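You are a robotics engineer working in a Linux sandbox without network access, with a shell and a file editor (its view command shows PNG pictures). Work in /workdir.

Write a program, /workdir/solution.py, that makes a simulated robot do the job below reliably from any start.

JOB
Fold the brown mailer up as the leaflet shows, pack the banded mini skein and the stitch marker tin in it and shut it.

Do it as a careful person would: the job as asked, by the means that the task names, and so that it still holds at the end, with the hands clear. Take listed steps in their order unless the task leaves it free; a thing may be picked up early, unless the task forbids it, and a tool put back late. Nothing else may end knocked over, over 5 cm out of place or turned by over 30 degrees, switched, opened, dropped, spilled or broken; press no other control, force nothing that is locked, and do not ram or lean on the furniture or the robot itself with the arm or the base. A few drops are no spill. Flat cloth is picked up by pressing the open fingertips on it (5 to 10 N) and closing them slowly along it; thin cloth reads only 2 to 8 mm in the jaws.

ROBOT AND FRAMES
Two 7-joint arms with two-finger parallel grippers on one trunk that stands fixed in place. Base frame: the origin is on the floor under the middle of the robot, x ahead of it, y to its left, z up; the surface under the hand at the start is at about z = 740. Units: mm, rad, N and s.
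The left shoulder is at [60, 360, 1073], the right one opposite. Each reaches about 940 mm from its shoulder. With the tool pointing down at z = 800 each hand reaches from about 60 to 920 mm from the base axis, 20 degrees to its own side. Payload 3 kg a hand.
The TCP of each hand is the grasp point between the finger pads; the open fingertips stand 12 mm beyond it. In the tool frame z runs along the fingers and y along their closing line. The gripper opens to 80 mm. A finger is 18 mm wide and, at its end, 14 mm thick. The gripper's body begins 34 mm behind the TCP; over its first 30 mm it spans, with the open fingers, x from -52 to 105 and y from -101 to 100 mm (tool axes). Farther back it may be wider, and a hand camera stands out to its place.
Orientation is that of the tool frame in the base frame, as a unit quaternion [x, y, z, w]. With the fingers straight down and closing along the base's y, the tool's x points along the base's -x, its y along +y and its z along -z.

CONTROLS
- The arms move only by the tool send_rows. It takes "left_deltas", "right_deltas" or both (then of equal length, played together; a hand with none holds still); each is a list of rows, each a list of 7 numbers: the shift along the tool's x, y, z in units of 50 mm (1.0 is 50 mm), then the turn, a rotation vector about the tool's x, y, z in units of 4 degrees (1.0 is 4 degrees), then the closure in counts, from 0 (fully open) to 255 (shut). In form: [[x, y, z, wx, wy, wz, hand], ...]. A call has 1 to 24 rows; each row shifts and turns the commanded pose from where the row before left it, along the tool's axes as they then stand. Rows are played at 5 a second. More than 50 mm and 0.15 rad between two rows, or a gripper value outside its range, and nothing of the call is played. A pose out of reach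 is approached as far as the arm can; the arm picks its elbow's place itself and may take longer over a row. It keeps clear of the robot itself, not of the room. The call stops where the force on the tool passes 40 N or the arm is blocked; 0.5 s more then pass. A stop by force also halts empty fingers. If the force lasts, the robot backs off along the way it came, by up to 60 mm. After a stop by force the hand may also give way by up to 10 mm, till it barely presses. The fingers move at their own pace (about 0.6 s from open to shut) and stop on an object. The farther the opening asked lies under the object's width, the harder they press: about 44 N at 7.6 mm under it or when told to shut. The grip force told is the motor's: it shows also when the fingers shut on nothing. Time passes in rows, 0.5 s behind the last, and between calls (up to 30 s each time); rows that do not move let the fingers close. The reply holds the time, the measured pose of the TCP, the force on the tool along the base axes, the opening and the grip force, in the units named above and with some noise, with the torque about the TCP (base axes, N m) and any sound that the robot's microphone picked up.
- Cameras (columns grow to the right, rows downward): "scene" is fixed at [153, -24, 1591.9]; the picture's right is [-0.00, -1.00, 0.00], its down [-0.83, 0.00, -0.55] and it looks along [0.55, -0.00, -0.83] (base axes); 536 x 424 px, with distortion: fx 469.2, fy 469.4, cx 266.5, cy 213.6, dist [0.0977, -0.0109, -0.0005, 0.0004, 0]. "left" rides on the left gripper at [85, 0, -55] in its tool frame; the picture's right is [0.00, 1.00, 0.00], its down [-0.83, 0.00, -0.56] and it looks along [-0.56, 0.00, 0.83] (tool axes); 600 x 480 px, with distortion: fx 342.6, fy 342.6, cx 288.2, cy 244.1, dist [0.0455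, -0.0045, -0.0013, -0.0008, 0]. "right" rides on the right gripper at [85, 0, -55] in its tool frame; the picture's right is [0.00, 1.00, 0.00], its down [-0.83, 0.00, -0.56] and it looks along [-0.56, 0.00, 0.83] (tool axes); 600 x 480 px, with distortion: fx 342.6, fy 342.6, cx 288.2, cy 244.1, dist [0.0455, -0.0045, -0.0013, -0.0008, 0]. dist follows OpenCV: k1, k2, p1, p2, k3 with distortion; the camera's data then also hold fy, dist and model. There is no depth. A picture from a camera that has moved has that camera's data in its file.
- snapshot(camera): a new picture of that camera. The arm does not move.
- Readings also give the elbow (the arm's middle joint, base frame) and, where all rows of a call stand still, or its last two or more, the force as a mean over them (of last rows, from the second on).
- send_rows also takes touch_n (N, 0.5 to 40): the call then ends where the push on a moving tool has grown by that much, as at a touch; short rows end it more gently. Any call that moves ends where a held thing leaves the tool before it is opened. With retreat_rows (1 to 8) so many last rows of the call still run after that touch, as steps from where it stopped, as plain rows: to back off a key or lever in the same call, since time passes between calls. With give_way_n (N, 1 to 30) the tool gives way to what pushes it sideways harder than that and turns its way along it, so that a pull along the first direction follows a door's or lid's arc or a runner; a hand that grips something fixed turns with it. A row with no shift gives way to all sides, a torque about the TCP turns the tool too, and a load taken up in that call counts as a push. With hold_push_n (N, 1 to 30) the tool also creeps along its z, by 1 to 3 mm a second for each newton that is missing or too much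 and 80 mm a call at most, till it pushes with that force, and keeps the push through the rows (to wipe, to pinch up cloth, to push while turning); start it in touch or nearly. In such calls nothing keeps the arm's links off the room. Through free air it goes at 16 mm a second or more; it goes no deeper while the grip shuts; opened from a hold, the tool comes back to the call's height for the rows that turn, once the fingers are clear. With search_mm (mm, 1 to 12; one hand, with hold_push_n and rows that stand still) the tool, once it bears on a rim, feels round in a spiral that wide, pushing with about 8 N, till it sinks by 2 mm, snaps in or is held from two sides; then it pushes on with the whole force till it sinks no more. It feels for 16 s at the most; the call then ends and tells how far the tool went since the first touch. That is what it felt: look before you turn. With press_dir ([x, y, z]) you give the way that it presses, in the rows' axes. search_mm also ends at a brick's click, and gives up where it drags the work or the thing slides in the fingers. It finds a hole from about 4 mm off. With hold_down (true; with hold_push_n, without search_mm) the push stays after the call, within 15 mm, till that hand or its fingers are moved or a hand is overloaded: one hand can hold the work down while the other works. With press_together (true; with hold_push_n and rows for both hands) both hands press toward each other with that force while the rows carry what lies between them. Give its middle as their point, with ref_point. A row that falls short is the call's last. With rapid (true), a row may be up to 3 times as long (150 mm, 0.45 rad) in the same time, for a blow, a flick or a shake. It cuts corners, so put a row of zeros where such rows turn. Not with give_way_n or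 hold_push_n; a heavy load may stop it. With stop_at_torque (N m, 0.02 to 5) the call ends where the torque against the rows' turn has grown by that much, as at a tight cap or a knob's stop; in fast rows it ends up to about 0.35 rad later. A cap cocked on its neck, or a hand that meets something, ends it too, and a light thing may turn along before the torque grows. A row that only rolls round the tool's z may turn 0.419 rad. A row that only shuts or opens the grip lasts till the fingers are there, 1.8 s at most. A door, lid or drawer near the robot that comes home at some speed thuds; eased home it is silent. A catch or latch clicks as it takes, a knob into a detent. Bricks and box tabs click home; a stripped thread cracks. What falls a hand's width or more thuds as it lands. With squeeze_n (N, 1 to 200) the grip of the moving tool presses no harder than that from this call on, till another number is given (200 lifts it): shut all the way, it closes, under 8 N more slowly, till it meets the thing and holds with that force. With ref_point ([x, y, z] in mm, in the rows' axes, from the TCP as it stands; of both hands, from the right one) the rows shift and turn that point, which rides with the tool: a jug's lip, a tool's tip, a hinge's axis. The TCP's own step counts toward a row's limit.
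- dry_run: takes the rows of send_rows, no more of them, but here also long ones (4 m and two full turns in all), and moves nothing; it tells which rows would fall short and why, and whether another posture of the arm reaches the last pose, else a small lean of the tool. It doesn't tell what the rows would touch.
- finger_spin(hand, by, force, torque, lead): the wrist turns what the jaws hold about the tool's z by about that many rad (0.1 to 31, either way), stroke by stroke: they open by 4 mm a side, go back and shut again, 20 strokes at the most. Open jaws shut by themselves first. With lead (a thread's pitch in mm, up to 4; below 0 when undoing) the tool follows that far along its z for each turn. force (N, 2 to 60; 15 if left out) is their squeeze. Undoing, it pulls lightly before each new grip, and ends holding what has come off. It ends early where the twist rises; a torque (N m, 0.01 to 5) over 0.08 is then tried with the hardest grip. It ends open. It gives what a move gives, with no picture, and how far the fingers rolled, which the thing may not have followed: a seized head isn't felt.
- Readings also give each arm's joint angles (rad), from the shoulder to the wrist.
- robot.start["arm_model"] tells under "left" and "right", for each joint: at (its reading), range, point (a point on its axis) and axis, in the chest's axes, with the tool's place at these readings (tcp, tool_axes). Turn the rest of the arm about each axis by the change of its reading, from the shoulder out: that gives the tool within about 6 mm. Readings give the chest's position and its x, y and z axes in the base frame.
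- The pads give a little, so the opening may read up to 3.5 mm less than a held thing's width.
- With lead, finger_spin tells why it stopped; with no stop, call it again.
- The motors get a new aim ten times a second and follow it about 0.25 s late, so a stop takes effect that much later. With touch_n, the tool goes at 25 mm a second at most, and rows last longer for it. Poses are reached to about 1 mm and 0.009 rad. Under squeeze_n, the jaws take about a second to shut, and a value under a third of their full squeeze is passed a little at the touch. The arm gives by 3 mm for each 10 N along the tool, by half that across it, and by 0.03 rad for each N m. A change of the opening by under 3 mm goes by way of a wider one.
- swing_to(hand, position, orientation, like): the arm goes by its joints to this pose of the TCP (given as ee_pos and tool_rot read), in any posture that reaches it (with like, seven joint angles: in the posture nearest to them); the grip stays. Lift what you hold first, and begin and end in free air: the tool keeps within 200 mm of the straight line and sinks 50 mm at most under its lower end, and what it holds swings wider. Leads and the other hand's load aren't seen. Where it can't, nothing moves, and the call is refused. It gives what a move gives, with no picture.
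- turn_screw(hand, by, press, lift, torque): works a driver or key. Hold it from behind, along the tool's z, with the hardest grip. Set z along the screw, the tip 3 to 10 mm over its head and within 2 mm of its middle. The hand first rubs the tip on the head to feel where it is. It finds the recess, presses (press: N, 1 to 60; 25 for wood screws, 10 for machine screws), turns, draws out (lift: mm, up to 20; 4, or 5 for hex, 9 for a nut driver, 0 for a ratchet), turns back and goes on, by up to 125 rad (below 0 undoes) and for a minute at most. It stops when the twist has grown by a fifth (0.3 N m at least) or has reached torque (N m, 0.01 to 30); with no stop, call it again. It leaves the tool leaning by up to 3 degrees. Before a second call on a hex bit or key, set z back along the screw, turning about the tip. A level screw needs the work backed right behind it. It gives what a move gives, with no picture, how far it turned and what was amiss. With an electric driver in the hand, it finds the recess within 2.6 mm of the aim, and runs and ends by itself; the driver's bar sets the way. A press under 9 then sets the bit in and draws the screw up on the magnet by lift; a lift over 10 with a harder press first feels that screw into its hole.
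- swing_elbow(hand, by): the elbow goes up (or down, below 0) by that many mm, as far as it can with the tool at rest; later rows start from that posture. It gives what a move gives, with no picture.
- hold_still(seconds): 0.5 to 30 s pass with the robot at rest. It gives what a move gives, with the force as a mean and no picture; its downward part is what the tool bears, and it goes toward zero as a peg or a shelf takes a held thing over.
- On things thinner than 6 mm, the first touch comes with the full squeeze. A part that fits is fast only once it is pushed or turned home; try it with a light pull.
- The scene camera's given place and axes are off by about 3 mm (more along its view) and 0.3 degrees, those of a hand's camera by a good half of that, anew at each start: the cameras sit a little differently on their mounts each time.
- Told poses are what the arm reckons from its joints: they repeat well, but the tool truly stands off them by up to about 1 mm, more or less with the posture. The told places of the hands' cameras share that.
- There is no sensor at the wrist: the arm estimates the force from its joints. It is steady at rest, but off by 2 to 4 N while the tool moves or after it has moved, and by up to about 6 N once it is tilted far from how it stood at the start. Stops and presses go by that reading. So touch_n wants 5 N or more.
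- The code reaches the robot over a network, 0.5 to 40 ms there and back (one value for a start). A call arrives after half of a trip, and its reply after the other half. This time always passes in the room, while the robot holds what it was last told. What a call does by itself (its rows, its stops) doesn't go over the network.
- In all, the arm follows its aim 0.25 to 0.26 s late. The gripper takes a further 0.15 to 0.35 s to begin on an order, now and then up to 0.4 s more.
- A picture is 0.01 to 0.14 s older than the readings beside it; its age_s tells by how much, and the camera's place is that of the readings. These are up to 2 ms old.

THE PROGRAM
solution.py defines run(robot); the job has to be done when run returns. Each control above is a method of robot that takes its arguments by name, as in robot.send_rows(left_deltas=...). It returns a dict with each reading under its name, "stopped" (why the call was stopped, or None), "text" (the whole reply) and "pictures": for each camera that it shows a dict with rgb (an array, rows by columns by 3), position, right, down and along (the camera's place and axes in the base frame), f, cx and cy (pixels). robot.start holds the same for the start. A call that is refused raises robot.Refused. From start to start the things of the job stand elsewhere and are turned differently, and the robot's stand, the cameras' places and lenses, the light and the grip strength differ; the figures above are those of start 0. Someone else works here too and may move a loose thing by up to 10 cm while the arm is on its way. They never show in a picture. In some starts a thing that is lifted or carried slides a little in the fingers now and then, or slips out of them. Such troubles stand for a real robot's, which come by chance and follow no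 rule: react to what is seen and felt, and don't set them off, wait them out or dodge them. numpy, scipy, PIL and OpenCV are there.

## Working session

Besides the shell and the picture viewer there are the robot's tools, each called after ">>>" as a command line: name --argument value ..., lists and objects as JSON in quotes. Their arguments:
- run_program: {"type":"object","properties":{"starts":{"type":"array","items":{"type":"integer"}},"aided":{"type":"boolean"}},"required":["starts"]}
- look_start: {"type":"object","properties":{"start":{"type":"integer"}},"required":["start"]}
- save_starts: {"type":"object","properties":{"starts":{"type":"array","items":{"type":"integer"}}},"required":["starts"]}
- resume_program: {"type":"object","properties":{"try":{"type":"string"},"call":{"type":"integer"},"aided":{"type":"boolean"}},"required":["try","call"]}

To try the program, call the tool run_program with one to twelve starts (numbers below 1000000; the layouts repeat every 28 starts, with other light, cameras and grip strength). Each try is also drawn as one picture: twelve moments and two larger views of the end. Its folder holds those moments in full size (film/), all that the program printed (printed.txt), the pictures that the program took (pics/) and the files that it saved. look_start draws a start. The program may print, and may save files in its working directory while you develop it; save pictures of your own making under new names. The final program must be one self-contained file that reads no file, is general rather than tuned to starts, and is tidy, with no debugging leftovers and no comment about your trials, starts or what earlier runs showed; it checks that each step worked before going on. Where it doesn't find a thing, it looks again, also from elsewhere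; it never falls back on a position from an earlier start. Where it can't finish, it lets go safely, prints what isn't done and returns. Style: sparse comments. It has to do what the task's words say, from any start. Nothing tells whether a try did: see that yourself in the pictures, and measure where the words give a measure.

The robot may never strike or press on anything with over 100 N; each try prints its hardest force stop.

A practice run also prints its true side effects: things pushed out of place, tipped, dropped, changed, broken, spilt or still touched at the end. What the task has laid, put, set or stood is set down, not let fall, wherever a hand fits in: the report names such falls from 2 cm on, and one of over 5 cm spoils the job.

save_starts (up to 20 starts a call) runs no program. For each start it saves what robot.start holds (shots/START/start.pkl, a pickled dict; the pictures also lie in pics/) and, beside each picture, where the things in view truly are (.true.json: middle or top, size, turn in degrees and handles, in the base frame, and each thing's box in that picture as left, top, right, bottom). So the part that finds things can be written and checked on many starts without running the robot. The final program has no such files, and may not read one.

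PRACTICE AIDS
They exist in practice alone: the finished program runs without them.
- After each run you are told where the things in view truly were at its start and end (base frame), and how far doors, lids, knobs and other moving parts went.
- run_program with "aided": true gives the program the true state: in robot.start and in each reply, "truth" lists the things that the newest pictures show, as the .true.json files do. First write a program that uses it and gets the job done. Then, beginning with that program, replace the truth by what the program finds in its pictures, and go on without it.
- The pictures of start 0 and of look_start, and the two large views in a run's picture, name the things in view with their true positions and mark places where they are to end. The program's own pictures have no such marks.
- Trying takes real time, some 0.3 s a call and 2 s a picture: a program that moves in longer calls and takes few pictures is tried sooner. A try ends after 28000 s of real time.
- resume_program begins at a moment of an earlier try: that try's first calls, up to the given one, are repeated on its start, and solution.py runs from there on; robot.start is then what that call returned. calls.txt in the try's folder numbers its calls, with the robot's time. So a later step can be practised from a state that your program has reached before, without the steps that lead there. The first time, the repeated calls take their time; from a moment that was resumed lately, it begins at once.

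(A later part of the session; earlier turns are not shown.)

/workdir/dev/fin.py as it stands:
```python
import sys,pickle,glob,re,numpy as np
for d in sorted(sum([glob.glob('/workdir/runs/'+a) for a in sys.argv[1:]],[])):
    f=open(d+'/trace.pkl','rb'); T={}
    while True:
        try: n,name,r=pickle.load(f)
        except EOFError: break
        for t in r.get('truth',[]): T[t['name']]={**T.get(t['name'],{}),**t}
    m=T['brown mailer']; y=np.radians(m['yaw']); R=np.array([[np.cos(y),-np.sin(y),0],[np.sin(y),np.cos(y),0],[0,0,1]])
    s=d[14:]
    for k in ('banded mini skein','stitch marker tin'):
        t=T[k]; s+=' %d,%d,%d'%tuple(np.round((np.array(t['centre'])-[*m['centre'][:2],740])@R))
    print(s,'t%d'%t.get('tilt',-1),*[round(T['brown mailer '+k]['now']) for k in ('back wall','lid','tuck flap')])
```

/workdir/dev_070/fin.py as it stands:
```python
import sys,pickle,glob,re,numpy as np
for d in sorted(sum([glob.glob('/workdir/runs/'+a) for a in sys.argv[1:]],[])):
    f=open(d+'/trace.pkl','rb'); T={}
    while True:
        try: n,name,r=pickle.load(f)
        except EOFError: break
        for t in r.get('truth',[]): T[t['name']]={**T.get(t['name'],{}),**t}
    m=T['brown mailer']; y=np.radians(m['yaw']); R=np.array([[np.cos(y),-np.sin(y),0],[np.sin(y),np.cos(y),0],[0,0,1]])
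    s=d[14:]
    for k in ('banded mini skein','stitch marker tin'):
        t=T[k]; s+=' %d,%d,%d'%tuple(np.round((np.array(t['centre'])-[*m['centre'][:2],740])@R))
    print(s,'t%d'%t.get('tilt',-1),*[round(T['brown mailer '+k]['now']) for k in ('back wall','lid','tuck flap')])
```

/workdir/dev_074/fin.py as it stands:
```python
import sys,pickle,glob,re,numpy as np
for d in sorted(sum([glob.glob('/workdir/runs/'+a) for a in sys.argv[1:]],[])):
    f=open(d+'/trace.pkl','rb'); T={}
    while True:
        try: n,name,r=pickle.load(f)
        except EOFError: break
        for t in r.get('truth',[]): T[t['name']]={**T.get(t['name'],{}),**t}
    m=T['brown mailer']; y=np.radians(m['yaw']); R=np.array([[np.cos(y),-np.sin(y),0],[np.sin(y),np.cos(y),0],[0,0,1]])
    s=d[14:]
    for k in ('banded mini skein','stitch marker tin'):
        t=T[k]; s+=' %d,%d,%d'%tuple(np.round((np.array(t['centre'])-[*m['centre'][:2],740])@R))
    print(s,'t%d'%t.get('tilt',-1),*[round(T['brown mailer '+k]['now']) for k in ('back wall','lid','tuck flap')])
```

```bash
cd /workdir; python3 dev/fin.py '078*'; grep -h ASTRAY runs/078*/printed.txt | head -60; grep -h DRIFT runs/078*/printed.txt | head -30; cat dev/base.py
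```

```text
078_start126056 0,25,15 -42,-15,12 t0 90 92 88
078_start236851 5,27,15 -43,-11,12 t0 90 93 87
078_start334073 3,21,15 -39,-12,12 t0 90 92 87
078_start54698 -8,16,15 41,-14,12 t0 89 92 87
078_start781797 -2,21,15 -43,-9,12 t0 90 92 88
078_start794722 -1,19,15 43,-11,12 t0 89 93 86
078_start80672 8,20,15 -41,-10,12 t0 89 92 87
078_start86850 7,15,15 -42,-15,12 t0 90 92 88
import itertools
import re
from contextlib import suppress
from functools import partial

import numpy as np
import cv2
from scipy.optimize import least_squares
from scipy.spatial.transform import Rotation as Rot

A = np.array
UP = A([0., 0., 1.])
HANDS = ('left', 'right')
SIDE = {'left': -1, 'right': 1}
OTHER = {'left': 'right', 'right': 'left'}
SHOULDER = {'left': A([60, 360, 1073.]), 'right': A([60, -360, 1073.])}
TIP, TABLE = 12., 740.
EASY = [.12, .3, .09, 2., 0., .9, -.8]


class Trouble(Exception):
    pass


def unit(v):
    v = A(v, float)
    return v / np.linalg.norm(v)


def rot(axis, deg):
    return Rot.from_euler(axis, deg, degrees=True).as_matrix()


def sin(deg):
    return np.sin(np.radians(deg))


def cos(deg):
    return np.cos(np.radians(deg))


def wrap(deg):
    return (deg + 180) % 360 - 180


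def down(heading, lean=0):
    """Fingers down, camera toward the heading; the wrist leans toward the camera's side."""
    return rot('z', heading) @ rot('y', lean) @ np.diag([1., -1., -1.])


class Place:
    """A frame on the table; with side = -1 its x axis is mirrored."""

    def __init__(self, origin, yaw, side=1):
        self.o, self.yaw, self.side = A(origin, float), yaw, side
        self.R = rot('z', yaw) @ np.diag([side, 1., 1.])

    def of(self, hand):
        return Place(self.o, self.yaw, SIDE[hand])

    def at(self, p, R, gap=None, ref=(0, 0, TIP)):
        """The hand pose that puts the tool point ref at p."""
        tcp = self.o + self.R @ (A(p, float) - R @ A(ref, float))
        return tcp, self.R @ R @ np.diag([1., self.side, 1.]), gap

    def world(self, p):
        return self.o + A(p, float) @ self.R.T

    def local(self, P):
        return (A(P, float) - self.o) @ self.R


def heading_of(R):
    return np.degrees(np.arctan2(R[0, 1], -R[1, 1]))


def twist(h, pose):
    """How far the wrist is rolled from the middle of its range, which ends at about 160 degrees."""
    x, y, _ = pose[0] - SHOULDER[h]
    return wrap(heading_of(pose[1]) - np.degrees(np.arctan2(y, x)) + 134 * SIDE[h])


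def wrist(h, pose):
    """Where the forearm ends, behind the hand and beside its axis."""
    p, R = pose[:2]
    return p + R @ (88 * unit((SHOULDER[h] - p) @ R * [1, 1, 0]) - 207 * UP)


def stretch(h, pose):
    """The distance from the shoulder to the wrist, which can be from about 220 to 718."""
    return np.linalg.norm(wrist(h, pose) - SHOULDER[h])


class Mirrored:
    """The robot as seen in a mirror along its middle, for work on its left side."""
    FLIPS = {'deltas': [1, -1, 1, -1, 1, -1, 1], 'tool_rot': [-1, 1, -1, 1], 'orientation': [-1, 1, -1, 1],
             **dict.fromkeys(('ee_pos', 'elbow', 'position', 'press_dir', 'wrist_force', 'mean force'), [1, -1, 1])}

    def __init__(self, robot, readings):
        self.robot, self.Refused, self.start = robot, robot.Refused, self.flip(readings)

    def __getattr__(self, name):
        return lambda **args: self.flip(getattr(self.robot, name)(**self.flip(args)))

    def flip(self, values):
        out = {}
        for key, value in values.items():
            hand, _, rest = key.partition('_')
            kind, key = (rest, OTHER[hand] + '_' + rest) if hand in HANDS else (key, key)
            if kind in self.FLIPS:
                value = [[v * f for v, f in zip(row, self.FLIPS[kind])] for row in value] if kind == 'deltas' else (A(value) * self.FLIPS[kind]).tolist()
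            elif kind in ('hand', 'camera'):
                value = OTHER[value]
            elif kind == 'pictures':
                value = {OTHER.get(name, name): {**shot, **{k: A(shot[k]) * [1, -1, 1] for k in ('position', 'right', 'down', 'along')}}
                         for name, shot in value.items()}
            out[key] = value
        return out


class Arms:
    def __init__(self, robot):
        self.robot = robot
        self.last = robot.start
        self.gap = {h: float(robot.start[h + '_width']) for h in HANDS}
        self.aim = {h: self.pose(h) for h in HANDS}
        self.clicks = 0

    def pose(self, h):
        return A(self.last[h + '_ee_pos'], float), Rot.from_quat(self.last[h + '_tool_rot']).as_matrix()

    def point(self, h, ref=(0, 0, TIP)):
        p, R = self.pose(h)
        return p + R @ A(ref, float)

    def force(self, h):
        return A(self.last.get(h + '_mean force', self.last[h + '_wrist_force']), float)

    def width(self, h):
        return self.last[h + '_width']

    def note(self, reply):
        self.last = reply
        self.clicks += str(reply.get('heard')).count('click')

    def wait(self, seconds):
        self.note(self.robot.hold_still(seconds=seconds))

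    def move(self, h, *poses, **opts):
        return self.play({h: poses}, **opts)

    def shift(self, h, by, gap=None, **opts):
        p, R = self.aim[h]
        return self.move(h, (p + by, R, gap), **opts)

    def sync(self, h):
        self.aim[h] = (self.pose(h)[0], self.aim[h][1])

    def true_up(self, *hands):
        """In free air the measured pose tells the commanded one, which changes unsaid where the arm falls a little short."""
        if any(np.linalg.norm(self.pose(h)[0] - self.aim[h][0]) > 1.5 for h in hands):
            self.wait(.5)
            for h in hands:
                self.sync(h)

    def leave(self, h, *poses, **opts):
        self.move(h, *poses, **opts)
        self.true_up(h)

    def feel_table(self, h):
        """Lowers the fingertips from just above the table and tells at what height they meet it."""
        self.shift(h, UP * (TABLE - 4.5 - self.point(h)[2]), step=.4, touch_n=6)
        reached = self.point(h)[2] - TABLE
        height = reached if reached > -2 else .2
        self.move(h, (self.pose(h)[0] + UP * (height + 1.5 - reached), self.aim[h][1], None), step=2)
        self.sync(h)
        return height

    def settle(self, h):
        """Brings the arm into its easy posture, with the hand where it is."""
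        p, R = self.aim[h]
        with suppress(self.robot.Refused):
            self.note(self.robot.swing_to(hand=h, position=p.tolist(), orientation=Rot.from_matrix(R).as_quat().tolist(), like=EASY))

    def travel(self, goals, height=0, **opts):
        """Goes up, across at no less than that height of the fingertips, and down, turning each wrist within its range."""
        paths = {}
        for h, (p, R, gap) in goals.items():
            p0, R0 = self.aim[h]
            a, b = (A([*q[:2], max(q[2], TABLE + TIP + height)]) for q in (p0, p))
            turn, about = heading_of(R) - heading_of(R0), twist(h, (p, R)) - twist(h, (p0, R0))
            turn = about + wrap(turn - about)
            lean = Rot.from_matrix((rot('z', turn) @ R0).T @ R).as_rotvec()
            paths[h] = [(a + (b - a) * t, rot('z', turn * t) @ R0 @ Rot.from_rotvec(lean * t).as_matrix(), gap if t else None)
                        for t in np.linspace(0, 1, 4)] + [(p, R, gap)]
        self.play(paths, **opts)
        self.true_up(*goals)

    def stand(self, goals, height=0):
        """Travels to poses in free air and settles there, and also on the way if the arms get no farther."""
        for _ in range(2):
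            try:
                return self.travel(goals, height)
            except Trouble:
                pass
            finally:
                for h in goals:
                    self.settle(h)

    def snapshot(self, h):
        return self.robot.snapshot(camera=h)['pictures'][h], self.last

    def jaws(self, h, gap, **opts):
        self.move(h, *[(*self.aim[h], gap)] * 2, **opts)
        return self.width(h)

    def play(self, paths, step=40., turn=8.4, carry=False, **opts):
        """Moves the hands through their lists of (position, rotation, gap); tells whether a touch ended it."""
        rows = self.subdivide(paths, step, turn)
        while rows:
            part, rows, before = rows[:24], rows[24:], dict(self.aim)
            deltas = {h + '_deltas': [self.row(h, *r[h]) for r in part] for h in paths}
            self.note(self.robot.send_rows(**deltas, **opts))
            why = self.last['stopped'] or ''
            short = [v for k, v in self.last.items() if 'out of reach' in k]
            if 'as much as was asked' in why and not short:
                for h in paths:
                    self.aim[h] = self.nearest(h, [before[h]] + [r[h][:2] for r in part])
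                return True
            if not (why or short):
                continue
            for h in HANDS if why else paths:
                self.aim[h] = self.pose(h)
            if 'touch_n' in opts and 'force on the tool' in why:
                return True
            if short or carry or 'left the tool' not in why:
                raise Trouble(why or 'out of reach: %s' % short[0])
            done = re.search(r'row (\d+)', why)
            rest = (part[int(done[1]):] if done else []) + rows or part[-1:]
            rows = self.subdivide({h: [r[h] for r in rest] for h in paths}, step, turn)
        return False

    def subdivide(self, paths, step, turn):
        now = {h: (*self.aim[h], self.gap[h]) for h in paths}
        rows = []
        for goals in zip(*paths.values()):
            legs = {h: (p - now[h][0], Rot.from_matrix(now[h][1].T @ R).as_rotvec(), now[h][2] if g is None else g)
                    for h, (p, R, g) in zip(paths, goals)}
            size = max(max(np.linalg.norm(d) / step, np.degrees(np.linalg.norm(w)) / turn) for d, w, _ in legs.values())
            n = max(1, int(np.ceil(size - 1e-6)))
            rows += [{h: (now[h][0] + d * k / n, now[h][1] @ Rot.from_rotvec(w * k / n).as_matrix(), g)
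                      for h, (d, w, g) in legs.items()} for k in range(1, n + 1)]
            now = rows[-1]
        return rows

    def row(self, h, p, R, gap):
        p0, R0 = self.aim[h]
        self.aim[h], self.gap[h] = (p, R), gap
        turn = np.degrees(Rot.from_matrix(R0.T @ R).as_rotvec())
        return [*map(float, R0.T @ (p - p0) / 50), *map(float, turn / 4), int(np.clip(round(255 - gap * 255 / 80), 0, 255))]

    def nearest(self, h, line):
        here, spots = self.pose(h)[0], []
        for (a, _), (b, R) in zip(line, line[1:]):
            t = np.clip((here - a) @ (b - a) / max((b - a) @ (b - a), 1e-9), 0, 1)
            spots.append((a + t * (b - a), R))
        return min(spots, key=lambda s: np.linalg.norm(s[0] - here))
```

```bash
cd /workdir; cat dev/view.py dev/model.py dev/fold.py
```

```text
class Camera:
    """What is known of a hand camera: its colour cast, how tan the card looks in it, and how it sits on its mount."""

    def __init__(self):
        self.white, self.card, self.mount = np.ones(3), .14, np.zeros(6)


class View:
    """One picture, freed of lens distortion and colour cast."""

    def __init__(self, shot, readings, camera, zoom=1):
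        self.shot, self.camera = shot, camera
        lens = A([[shot['f'], 0, shot['cx']], [0, shot.get('fy', shot['f']), shot['cy']], [0, 0, 1]])
        self.K, raw = np.diag([zoom, zoom, 1.]) @ lens, cv2.GaussianBlur(np.float32(shot['rgb']), (0, 0), .6 / zoom)
        self.align()
        maps = cv2.initUndistortRectifyMap(lens, A(shot.get('dist', [0] * 5), float), None, self.K, [int(n * zoom) for n in raw.shape[1::-1]], cv2.CV_32FC1)
        rgb = cv2.remap(raw, *maps, cv2.INTER_LINEAR, borderMode=cv2.BORDER_REPLICATE)
        self.rgb = np.minimum(rgb * np.float32(max(camera.white) / camera.white), 255)
        clear = cv2.remap(np.ones(raw.shape[:2], np.uint8), *maps, cv2.INTER_NEAREST)
        for part in robot_parts(readings):
            part = part[(part - self.eye) @ self.P[2] > 8]
            if len(part) > 2:
                cv2.fillConvexPoly(clear, cv2.convexHull(self.pixel(part).astype(np.int32)), 0)
        self.clear = cv2.erode(clear, np.ones((5, 5), np.uint8), borderValue=0).astype(np.float32)
        self.tan = tan(self.rgb) * np.float32(.14 / camera.card)
        self.card = (np.clip((self.tan - .095) / .03, -1, 1) * self.clear)[::2, ::2]

    def align(self):
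        axes = A([self.shot[k] for k in ('right', 'down', 'along')], float)
        self.eye = self.shot['position'] + self.camera.mount[:3] @ axes
        self.P = self.K @ cv2.Rodrigues(self.camera.mount[3:])[0] @ axes

    def pixel(self, points):
        q = (points - self.eye) @ self.P.T
        return q[..., :2] / np.maximum(q[..., 2:], 5)

    def sample(self, image, points):
        return sample(image, self.pixel(points))


def sample(image, uv):
    uv = np.clip(uv, -9, 9999).astype(np.float32)
    return cv2.remap(image, uv[..., 0], uv[..., 1], cv2.INTER_LINEAR)


def corners(*spans):
    return A(list(itertools.product(*spans)), float)


def robot_parts(readings):
    """Corner points of convex lumps that cover the fingers, hands and forearms."""
    for h in HANDS:
        p, R = A(readings[h + '_ee_pos']), Rot.from_quat(readings[h + '_tool_rot']).as_matrix()
        w = readings[h + '_width'] / 2
        finger = np.vstack([corners((-10, 10), (w - 1, w + 16), (14,)), corners((-12, 12), (w - 1, w + 28), (-36,))])
        for part in (finger, finger * [1, -1, 1], corners((-22, 22), (-104, 104), (-33, -120)), corners((-54, 0), (-18, 18), (-42, -85)),
                     corners((-50, 50), (-50, 50), (-110, -270))):
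            yield p + part @ R.T
        yield np.vstack([end + corners(*[(-55, 55)] * 3) for end in (A(readings[h + '_elbow']), p - 210 * R[:, 2])])


def tan(rgb):
    """Near 0.2 on the card, near 0 on the table."""
    r, g, b = np.moveaxis(rgb, -1, 0)
    return np.minimum(g - b, 2.5 * (r - g)) / (g + b + 8)


def purple(rgb):
    r, g, b = np.moveaxis(rgb, -1, 0)
    return (np.minimum(r, b) - g) / (np.minimum(r, b) + g + 8)


def teal(rgb):
    r, g, b = np.moveaxis(rgb, -1, 0)
    return (np.minimum(g, b) - r) / (np.minimum(g, b) + r + 8)


def colour_cast(pictures):
    """The commonest tint of the bright, nearly grey pixels."""
    rgb = np.concatenate([cv2.blur(np.asarray(p, np.float32), (5, 5))[::4, ::4].reshape(-1, 3) for p in pictures]) + 1
    rgb = rgb[(rgb.min(1) > .7 * rgb.max(1)) & (rgb.min(1) > 60)]
    rgb = rgb[rgb.max(1) <= max(250, np.percentile(rgb.max(1), 30))]
    tint = rgb[rgb.min(1) >= np.median(rgb.min(1))]
    return np.median(tint / tint[:, 1:2], 0)


def grid(centre, half, step, z):
    """Points of a level square; rows run along x and columns along y."""
    d = np.arange(-half, half + step / 2, step)
    return np.stack(np.broadcast_arrays(centre[0] + d[:, None], centre[1] + d, float(z)), -1)


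def mosaic(views, points):
    """The colour at each point, from the nearest camera that sees it, and whether any does."""
    near = A([(v.sample(v.clear, points) > .99) / np.linalg.norm(points - v.eye, axis=-1) for v in views])
    rgb = A([v.sample(v.rgb, points) for v in views])
    return np.take_along_axis(rgb, near.argmax(0)[None, ..., None], 0)[0], near.max(0) > 0

def blank_panels():
    """name: (parent, a point of the crease, outward direction, outline), all on the flat blank."""
    def whole(half):
        return half + [(-x, y) for x, y in half[::-1]]
    panels = {
        'base': (None, (0, 0), (0, 1), whole([(93.3, -54), (93.3, 54)])),
        'front': ('base', (0, -54), (0, -1), whole([(90, -54), (90, -121.5), (11, -121.5), (7, -114)])),
        'back': ('base', (0, 54), (0, 1), whole([(90, 54), (90, 121)])),
        'lid': ('back', (0, 121), (0, 1), whole([(82.2, 121), (82.2, 225.5)])),
        'tuck': ('lid', (0, 225.5), (0, 1), whole([(77, 225.5), (77, 265), (71, 278), (58, 284)]))}
    ear = [(90, 57), (139, 57), (139, 103.5), (114, 118), (90, 119.5)]
    for h, s in SIDE.items():
        for name, parent, x, outline in (
                ('front ear', 'front', 90, [(x, -y) for x, y in ear]), ('back ear', 'back', 90, ear),
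                ('outer', 'base', 93.3, [(93.3, -56), (160.3, -56), (160.3, 56), (93.3, 56)]),
                ('top', h + ' outer', 160.3, [(160.3, -56), (167.1, -56), (167.1, 56), (160.3, 56)]),
                ('inner', h + ' top', 167.1, [(167.1, -51.5), (232.5, -48.6), (232.5, 48.6), (167.1, 51.5)]),
                ('wing', 'lid', 82.2, [(82.2, 125), (100, 131), (120, 146), (139, 169), (139, 198), (82.2, 218)])):
            panels[h + ' ' + name] = (parent, (s * x, 0), (s, 0), [(s * x, y) for x, y in outline])
    return panels


def rim_points(outline):
    """Points along a panel's outline, each with a second one a millimetre further along."""
    outline = np.c_[outline, np.full(len(outline), 1.5)]
    pairs = []
    for a, b in zip(outline, np.roll(outline, -1, 0)):
        n = int(np.linalg.norm(b - a) / 5) + 1
        pairs += [(p, p + unit(b - a), p + 1.5 * UP) for p in a + np.outer((np.arange(n) + .5) / n, b - a)]
    return outline, A(pairs)


PANELS = blank_panels()
RIMS = {name: rim_points(panel[3]) for name, panel in PANELS.items()}


def pose_of(place):
    return dict(x=place.o[0], y=place.o[1], z=TABLE, yaw=wrap(place.yaw))


class Mailer:
    """Where the mailer lies and how far each crease is folded, fitted to its outline in pictures."""

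    def __init__(self, **state):
        self.state = {**dict.fromkeys(PANELS, 0.), **state}

    def __getitem__(self, key):
        return self.state[key]

    def but(self, changes):
        return Mailer(**{**self.state, **changes})

    def place(self):
        return Place([self['x'], self['y'], self['z']], self['yaw'])

    def frames(self):
        out = {None: (rot('z', self['yaw']), self.place().o)}
        for name, (parent, crease, (ox, oy), _) in PANELS.items():
            (R, t), crease = out[parent], A([*crease, 1.5])
            turn = cv2.Rodrigues(np.radians(self[name]) * A([oy, -ox, 0.]))[0]
            out[name] = R @ turn, t + R @ (crease - turn @ crease)
        return [out[name] for name in PANELS]

    def place_of(self, name):
        """The mailer's place, shifted as far as the crease of that panel has risen from the flat."""
        (R, t), M = self.frames()[list(PANELS).index(name)], self.place()
        return Place(t + (R - M.R) @ [*PANELS[name][1], 1.5], M.yaw)

    def rims(self):
        return np.concatenate([pairs @ R.T + t for (R, t), (_, pairs) in zip(self.frames(), RIMS.values())])

    def mask(self, pixel, shape):
        image = np.zeros(shape[:2], np.uint8)
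        for (R, t), (outline, _) in zip(self.frames(), RIMS.values()):
            for face in (-1.5, 0, 1.5):
                cv2.fillPoly(image, [np.round(16 * pixel((outline + face * UP) @ R.T + t)).astype(np.int32)], 1, shift=4)
        return image

    def overlap(self, views):
        """Grows with the card that the model covers in the pictures, and falls with all else that it covers."""
        return sum(float((self.mask(lambda p: v.pixel(p) / 2, v.card.shape) * v.card).sum()) for v in views)

    def edges(self, view, reach):
        """The model's outline points in a view, their normals, and where along these the card ends."""
        uv, ahead, face = np.moveaxis(view.pixel(self.rims()), 1, 0)
        normal = (ahead - uv)[:, ::-1] * [1, -1]
        normal /= np.linalg.norm(normal, axis=1, keepdims=True) + 1e-9
        index, normal = np.tile(np.arange(len(uv)), 2), np.vstack([normal, -normal])
        edge = uv[index] + normal * np.abs(((face - uv)[index] * normal).sum(1, keepdims=True))

        def profile(image, steps):
            return sample(image, edge[:, None] + normal[:, None] * A(steps)[:, None])
        inside = profile(self.mask(view.pixel, view.clear.shape).astype(np.float32), [-2, 2, 4, 7])
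        keep = (inside[:, 0] > .5) & (inside[:, 1:].max(1) < .3) & (profile(view.clear, [-4, 0, 4]).min(1) > .99)
        index, normal, edge = index[keep], normal[keep], edge[keep]
        if not len(index):
            return index, normal, np.zeros(0)
        steps = np.arange(-reach - 3, reach + 3.1, .5)
        level = np.minimum(profile(view.tan, steps), .17)
        drop = (level[:, :-12] + level[:, 2:-10] - level[:, 10:-2] - level[:, 12:]) / 2
        drop *= (profile(view.clear, steps[6:-6]) > .99) * (level[:, :-12] > .09)
        best = (np.minimum(drop, .09) + .3 * drop - .04 * np.abs(steps[6:-6]) / reach).argmax(1)
        rows = np.arange(len(best))[:, None]
        level = level[rows, best[:, None] + np.arange(13)]
        share = np.clip((level - level[:, -1:]) / np.maximum(level[:, :1] - level[:, -1:], 1e-3), 0, 1)
        offset = steps[best] + (share.sum(1) - .5) / 2
        return index, normal, np.where(drop[rows[:, 0], best] > .045, offset, np.nan)

    def fit(self, views, doubt, reaches=(16, 10, 6, 4, 3)):
        """doubt tells for each free quantity how far off it may be; the result has the share of its outline that was found."""
        names, spread = list(doubt), A(list(doubt.values()), float)
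        guess = value = A([self[k] for k in names], float)
        for reach in reaches:
            now = self.but(dict(zip(names, value)))
            rims = A([m.rims()[:, 0] for m in [now] + [now.but({k: now[k] + .2}) for k in names]])
            slopes, misses = [], []
            for v in views:
                index, normal, offset = now.edges(v, reach)
                uv = v.pixel(rims[:, index])
                slopes.append(((uv[1:] - uv[0]) * normal).sum(2).T / .2)
                misses.append(offset)
            J, miss = np.vstack(slopes), np.nan_to_num(np.concatenate(misses), nan=1e3)
            weight = .1 / (1 + (2 * miss / reach) ** 2) ** 2
            value = value + np.linalg.solve(J.T * weight @ J + np.diag(spread ** -2), J.T * weight @ miss + (guess - value) / spread ** 2)
        found = self.but(dict(zip(names, value)))
        found.share = np.sum(np.abs(miss) < 3) / max(len(miss), 60)
        return found

    def seek(self, views, doubt):
        """Fits from the nearby state that covers the card in the pictures best."""
        def worth(m):
            return m.overlap(views) - 12 * sum(abs(m[k] - self[k]) / doubt[k] for k in doubt)
        best = self
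        for spans in (np.arange(-4, 5), A([-1, -.5, 0, .5, 1])):
            for k in doubt:
                best = max((best.but({k: best[k] + d}) for d in spans * doubt[k]), key=worth)
        return best.fit(views, doubt, (10, 6, 4, 3))

    def follow(self, views, aim, stray):
        """The state after moves that may have got all the way to the aim, part of it or nowhere."""
        doubt = {'x': 5 * stray, 'y': 5 * stray, 'yaw': 2 * stray, **({'back': 4, 'lid': 3, 'tuck': 3} if self['back'] > 30 else {}), **{k: 8 for k in aim if aim[k] != self[k]}}
        found = []
        for part, spread, bonus in ((1, 1, 120), (0, 1, 40), (.5, 3, 0)):
            guess = self.but({k: self[k] + part * (aim[k] - self[k]) for k in aim})
            fit = guess.seek(views, {k: d * spread for k, d in doubt.items()})
            found.append((fit.overlap(views) + bonus, fit))
        self.scores = [(int(s - found[0][0]), int(100 * f.share)) for s, f in found]
        return max(found, key=lambda f: f[0])[1]


def calibrate(blank, views):
    """Corrects how the cameras sit on their mounts until all pictures agree on where the blank lies."""
    cameras = list(dict.fromkeys(v.camera for v in views))
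    spread = A([9, 9, 4] + [2, 2, 2, .003, .003, .003] * len(cameras))

    def apply(x):
        for camera, mount in zip(cameras, (x * spread)[3:].reshape(-1, 6)):
            camera.mount = mount
        for v in views:
            v.align()
        return blank.but({k: blank[k] + d for k, d in zip(('x', 'y', 'yaw'), x * spread)})

    def across(x):
        rims = apply(x).rims()[:, 0]
        return np.concatenate([(v.pixel(rims[index]) * normal).sum(1) for v, (index, normal, _) in zip(views, edges)])
    best = np.zeros(len(spread))
    for reach in (10, 6, 4, 3):
        edges = [apply(best).edges(v, reach) for v in views]
        goal = across(best) + np.concatenate([offset for *_, offset in edges])
        best = least_squares(lambda x: np.r_[.4 * np.arctan(np.nan_to_num(across(x) - goal) / reach) * reach, x], best).x
    return apply(best)

FRONT, BACK, LID, TUCK = -54., 54., 121., 225.5
LIFTED = 10
PIVOT = A([0, 41, 0.])
BLOCK_SIDE, CAMERA_SIDE = (-9, 0, TIP), (9, 0, TIP)


def tilted(deg):
    return rot('y', deg) @ down(270)


class Folder:
    def __init__(self, arms):
        self.a = arms

    def press(self, h, M, xy, R, force=18):
        a = self.a
        z = 3 + 9 * abs(R[2, 0])
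        a.move(h, M.at([*xy, z + 12], R, 80), M.at([*xy, z + 4], R))
        if not a.move(h, M.at([*xy, z - 5], R), step=.8, touch_n=6):
            raise Trouble('no touch')
        p, R = a.aim[h]
        a.move(h, *[(p, R, None)] * 4, hold_push_n=force, hold_down=True, press_dir=list(map(float, -R[2])))
        a.sync(h)

    def let_go(self, h, by=(0, 0, 25)):
        self.a.shift(h, A(by, float))
        self.a.sync(h)

    def buckle(self, M, ends, raised, top=50, bite=2.2):
        """Lifts two opposite flaps off the table by their edges; ends maps a hand to (hinge, outward, length, R, face)."""
        a, floor = self.a, dict.fromkeys(HANDS, 6)

        def at(h, dr, angle=0, z=None):
            hinge, out, length, R, face = ends[h]
            r = length + dr
            return M.at([*(A(hinge) + A(out) * r * cos(angle)), r * sin(angle) + (floor[h] if z is None else z)], R, 0, face)
        flat = [h for h in HANDS if raised[h] < LIFTED]
        a.play({h: [at(h, 9, 0, 60), at(h, 9, 0, 12), at(h, 9, 0, 4)] for h in HANDS})
        for h in flat:
            floor[h] = a.feel_table(h) + .4
        for h in flat:
            stop = {k: -ends[k][2] * (1 - cos(1.15 * raised[k])) - bite for k in HANDS}
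            a.play({k: [at(k, d) for d in (9, 9, 6, 4, *np.linspace(2.5, stop[k], 9))] for k in HANDS})
            arc = top * A([.03, .08, .15, .23, .31, .4, .5, .6, .7, .8, .9, 1, 1, 1])
            a.move(h, *[at(h, -bite, t) for t in arc], at(h, 6, top), at(h, 12, 25), at(h, 9, 0, 6))
            floor[h], raised = 6, {**raised, h: 20}
        a.play({h: [at(h, 9), at(h, 12, 0, 45)] for h in HANDS})

    def start_walls(self, M, front, tuck):
        ends = {'left': ((-26, FRONT), (0, -1), 67.5, down(270), BLOCK_SIDE),
                'right': ((-26, TUCK), (0, 1), 58.5, down(270), CAMERA_SIDE)}
        self.a.play({'left': [M.at([-150, -140, 120], down(230), 0)], 'right': [M.at([80, 250, 120], down(300), 0)]})
        self.buckle(M, ends, {'left': front, 'right': tuck})

    def pinch(self, h, squeeze=200):
        if not 1.2 < self.a.jaws(h, 0, squeeze_n=squeeze) < 5:
            raise Trouble('the card is not between the fingers')

    def scoop(self, h, at, angles, gap):
        """Stands a lifted flap up with its edge on the middle of one pad, brings the other finger to it and grips it."""
        self.a.move(h, *[at(t, gap) for t in angles], step=8)
        self.a.move(h, *[at(angles[-1], g) for g in range(gap - 6, 13, -6)])
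        self.pinch(h, 15)

    def on_wall(self, h, M, angle, r=None):
        """The pose in which the left hand bears on the front wall, or the right on the back wall, at that angle."""
        out, r = SIDE[h], r or np.interp(angle, [30, 60, 160], [56, 60, 50])
        R = down(90 * out, np.interp(angle, [12, 45, 140, 160], [27, 42, 42, 23]))
        return M.at([-26, out * (54 + r * cos(angle) + 1.5 * sin(angle)), r * sin(angle) + 1.5 - 1.5 * cos(angle)], R, 0, BLOCK_SIDE)

    def fold_front(self, M):
        a = self.a
        R = down(90, 28)
        a.play({'right': [M.at([0, 200, 110], down(0), 80), M.at([22, 16, 60], R)],
                'left': [M.at([-26, -145, 40], down(270, 20)), self.on_wall('left', M, 7, 76)]})
        self.press('right', M, (22, 16), R, 14)
        a.move('left', self.on_wall('left', M, 9, 64), self.on_wall('left', M, 12, 56), step=4)
        a.move('left', *[self.on_wall('left', M, t) for t in (*range(15, 45, 3), *range(45, 136, 9))])
        a.move('left', *[self.on_wall('left', M, t) for t in range(138, 157, 2)])
        self.let_go('right')

    def prop_front(self, M):
        self.a.move('left', M.at([-26, -145, 60], down(270, 20), 0), *[self.on_wall('left', M, t) for t in range(45, 96, 10)])

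    def pull_back(self, M, flap):
        a, x, G = self.a, -10, down(0)

        def edge(t, gap):
            return flap.at([x, TUCK + 61 * cos(t) - gap / 2, 60 * sin(t) - np.interp(t, [55, 82], [10.5, 15])], G, gap)
        a.move('right', M.at([x, 150, 60], down(90, 10), 70), flap.at([x, 255, 70], G), flap.at([x, 255, 10], G))
        self.scoop('right', edge, (21, 27, 33, 40, 50, 60, 72, 82), 70)
        path = []
        for back in range(0, 91, 5):
            lid = back + min(15, 8 + back)
            path.append(M.at([x, BACK + 67 * cos(back) + 104.5 * cos(lid), 45 + 67 * sin(back) + 104.5 * sin(lid)], G))
        a.move('right', *path[:8])
        a.move('right', *path[8:])
        a.wait(2)
        a.move('right', *path[:10:-1])
        a.jaws('right', 50)
        a.shift('right', UP * 40)

    def fold_back(self, M, front):
        a, x = self.a, -26

        def both(*pairs):
            a.play({h: [self.on_wall(h, M, t[i]) for t in pairs] for i, h in enumerate(HANDS)})
        a.move('right', M.at([x, 230, 250], down(45), 0), M.at([x, 295, 190], down(90)), M.at([x, 295, 30], down(90)), M.at([x, 195, 25], down(90, 15)), M.at([x, 150, 25], down(90, 30)))
        a.move('right', *[self.on_wall('right', M, t) for t in (40, 50, 60, 70, 80, 90)], step=15)
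        both((front, 95), (min(front, 135), 115), (125, 125), (118, 134))
        both(*[(118, t) for t in range(135, 144)])
        a.wait(6)
        both((115, 135), (112, 125), (105, 110), (95, 95), (80, 80), (65, 60), (55, 45))
        a.play({'left': [M.at([x, -115, 60], down(270, 30)), M.at([-80, -130, 110], down(240, 10))],
                'right': [M.at([x, 170, 35], down(90, 35)), M.at([200, 180, 70], down(60))]})

    def start_sides(self, M, raised):
        a = self.a
        a.play({h: [M.of(h).at([250, -20, 100], down(0), 0)] for h in HANDS})
        self.buckle(M, {h: ((SIDE[h] * 167.1, 0), (SIDE[h], 0), 64.5, down(90 - 90 * SIDE[h]), BLOCK_SIDE) for h in HANDS}, raised)

    def hold_front(self, h, M, goal, x=30):
        """Grips the front wall and draws the mailer by it to the goal."""
        a, M = self.a, M.of(h)
        R = down(0, 22)
        a.move(h, M.at([x + 30, -110, 110], R, 36), M.at([x + 20, -62, 90], R), M.at([x, -60, 44], R), M.at([x, -54, 38], R))
        self.pinch(h)
        a.move(h, goal.of(h).at([x, -54, 38], R), step=12)

    def drop_front(self, h, M):
        a, M = self.a, M.of(h)
        a.jaws(h, 30)
        a.move(h, M.at([50, -58, 100], down(0, 22)), M.at([200, -90, 120], down(0)))

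    def fold_ears(self, h, M):
        a, M = self.a, M.of(h)
        R = down(180, -55)
        way = [M.at([240, -80, 130], down(0), 56), M.at([240, -80, 130], down(270)), M.at([220, -20, 100], down(180, -20)), M.at([160, 20, 45], R)]
        a.move(h, *way, M.at([155, 46, 22], R))
        a.move(h, *[M.at([x, y, 18], R) for x, y in ((124, 46), (124, 14), (120, -6), (114, -20))], step=12)
        a.move(h, M.at([124, 0, 18], R), M.at([155, 0, 22], R), M.at([158, -100, 22], R, 0))
        a.move(h, *[M.at([x, -y, 18], R) for x, y in ((124, 100), (124, 55), (120, 35), (114, 22))], step=12)
        a.move(h, M.at([150, -20, 22], R))
        a.move(h, M.at([150, 0, 22], R, 80))
        a.move(h, M.at([118, 0, 18], R), step=12)
        a.jaws(h, 30)
        a.move(h, M.at([72, 0, 18], R), step=8)
        a.jaws(h, 58)
        a.wait(5)
        a.jaws(h, 30)
        a.move(h, M.at([140, 0, 22], R), step=20)
        a.move(h, *way[::-1])

    def raise_side(self, h, M, flap):
        a, M, flap = self.a, M.of(h), flap.of(h)
        G, outer = tilted(15), (0, -25, TIP)

        def edge(t, gap):
            return flap.at([167 + 63 * cos(t), -6, 63 * sin(t) - np.interp(t, [45, 72], [10.5, 13])], G, gap, (0, -gap / 2, TIP))
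        a.move(h, M.at([250, -20, 90], down(0), 50), M.at([245, -6, 70], G, 50, outer), flap.at([245, -6, 7], G, 50, outer))
        self.scoop(h, edge, (17, 24, 32, 40, 50, 60, 72), 50)
        path = []
        for wall in range(0, 91, 6):
            inner = np.interp(wall, [0, 90], [75, 88])
            top = (wall + inner) / 2
            path.append(M.at([93.3 + 67 * cos(wall) + 6.8 * cos(top) + 46 * cos(inner), -6,
                              2 + 67 * sin(wall) + 6.8 * sin(top) + 46 * sin(inner)], tilted(90 - inner)))
        a.move(h, *path[:8])
        a.move(h, *path[8:])
        a.wait(2)
        a.move(h, *path[:9:-1])
        a.jaws(h, 50, squeeze_n=200)
        a.shift(h, UP * 35)

    def roll_side(self, h, M, first, lid, sprung):
        """Rolls the raised side over the ears and locks it; the other hand begins on the front wall."""
        a, M = self.a, M.of(h)

        def inner(x, z):
            return M.at([x, -6, z], tilted(20), 50, (0, 25, TIP))

        def outer(z, tilt, gap):
            return M.at([96, -6, z], tilted(tilt), gap, (0, -gap / 2, TIP))
        a.move(h, inner(215, 145), inner(215, 95), inner(185, 95))
        a.move(h, inner(140, 100), inner(108, 91), step=12)
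        if sprung:
            a.move(h, inner(100, 64), outer(47, 20, 50), outer(42, 15, 40), outer(36, 10, 31), step=5)
        else:
            a.move(h, inner(92, 86), inner(76, 78), step=4)
            a.move(h, outer(56, 20, 50), step=8)
        # The free hand props the back wall up for the first side, and keeps the box from tipping for the second.
        o, N, R = OTHER[h], M.of(OTHER[h]), down(0, 55) if first else down(-40, 35)
        a.jaws(o, 30)
        a.leave(o, N.at([70, -58, 100], down(0, 22)), N.at([175, -30, 125], R, 80) if first else N.at([83, -35, 110], R))
        if first:
            a.move(o, N.at([175, 110, 125], R), N.at([120, 110, 118], R))
            a.move(o, N.at([120, 17 + 49.5 * np.tan(np.radians(2.5 - lid)), 118], R), step=4)
        else:
            a.move(o, N.at([83, -35, 79], R, 0), step=8)
        if not sprung:
            a.move(h, outer(46, 10, 45), outer(41, 5, 39), outer(36, 0, 33), step=3)
        a.move(h, outer(31, 0, 27), step=3)
        a.move(h, M.at([90, -6, 29], tilted(0), 0), step=3, squeeze_n=200)
        self.lock(h, M, first)
        a.jaws(h, 30, squeeze_n=200)
        a.leave(h, M.at([90, -6, 110], tilted(0)))
        a.move(h, M.at([200, -60, 120], down(315)))
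        way = [[125, 50, 120], [190, 50, 125]] if first else [[110, -50, 115]]
        a.move(o, *[N.at(p, R) for p in way], N.at([250, -20, 100], down(0)))

    def lock(self, h, M, propped):
        """Closes the double wall, rocking it where the squeeze is not enough, and presses its tabs into their slots."""
        a = self.a
        a.clicks = 0
        for squeeze, wide, ease in ((3, 11, 4), (2, 0, 4), (4, 11, 0), (1, 0, -8), (3, 0, 0)):
            if a.jaws(h, 0, squeeze_n=200) > 35:
                raise Trouble('the inner wall is wedged across the fingers')
            for limit in (wide, 11, 11):
                if a.width(h) > limit:
                    z = M.local(a.point(h))[2]
                    a.move(h, *[M.at([90, -6, z + 18], tilted(t), 0, (0, 0, TIP - 18)) for t in (-10, -10, 3, 3, 0)], turn=3)
            a.jaws(h, 0, squeeze_n=squeeze)
            a.move(h, *[(*a.aim[h], None)] * 22, hold_push_n=30)
            home = a.clicks
            a.shift(h, UP * 10, step=3, touch_n=40)
            a.sync(h)
            if home:
                return
            if propped:
                a.shift(OTHER[h], M.R @ [0, ease, 0])
        if not a.clicks:
            raise Trouble('the tabs did not click')
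```

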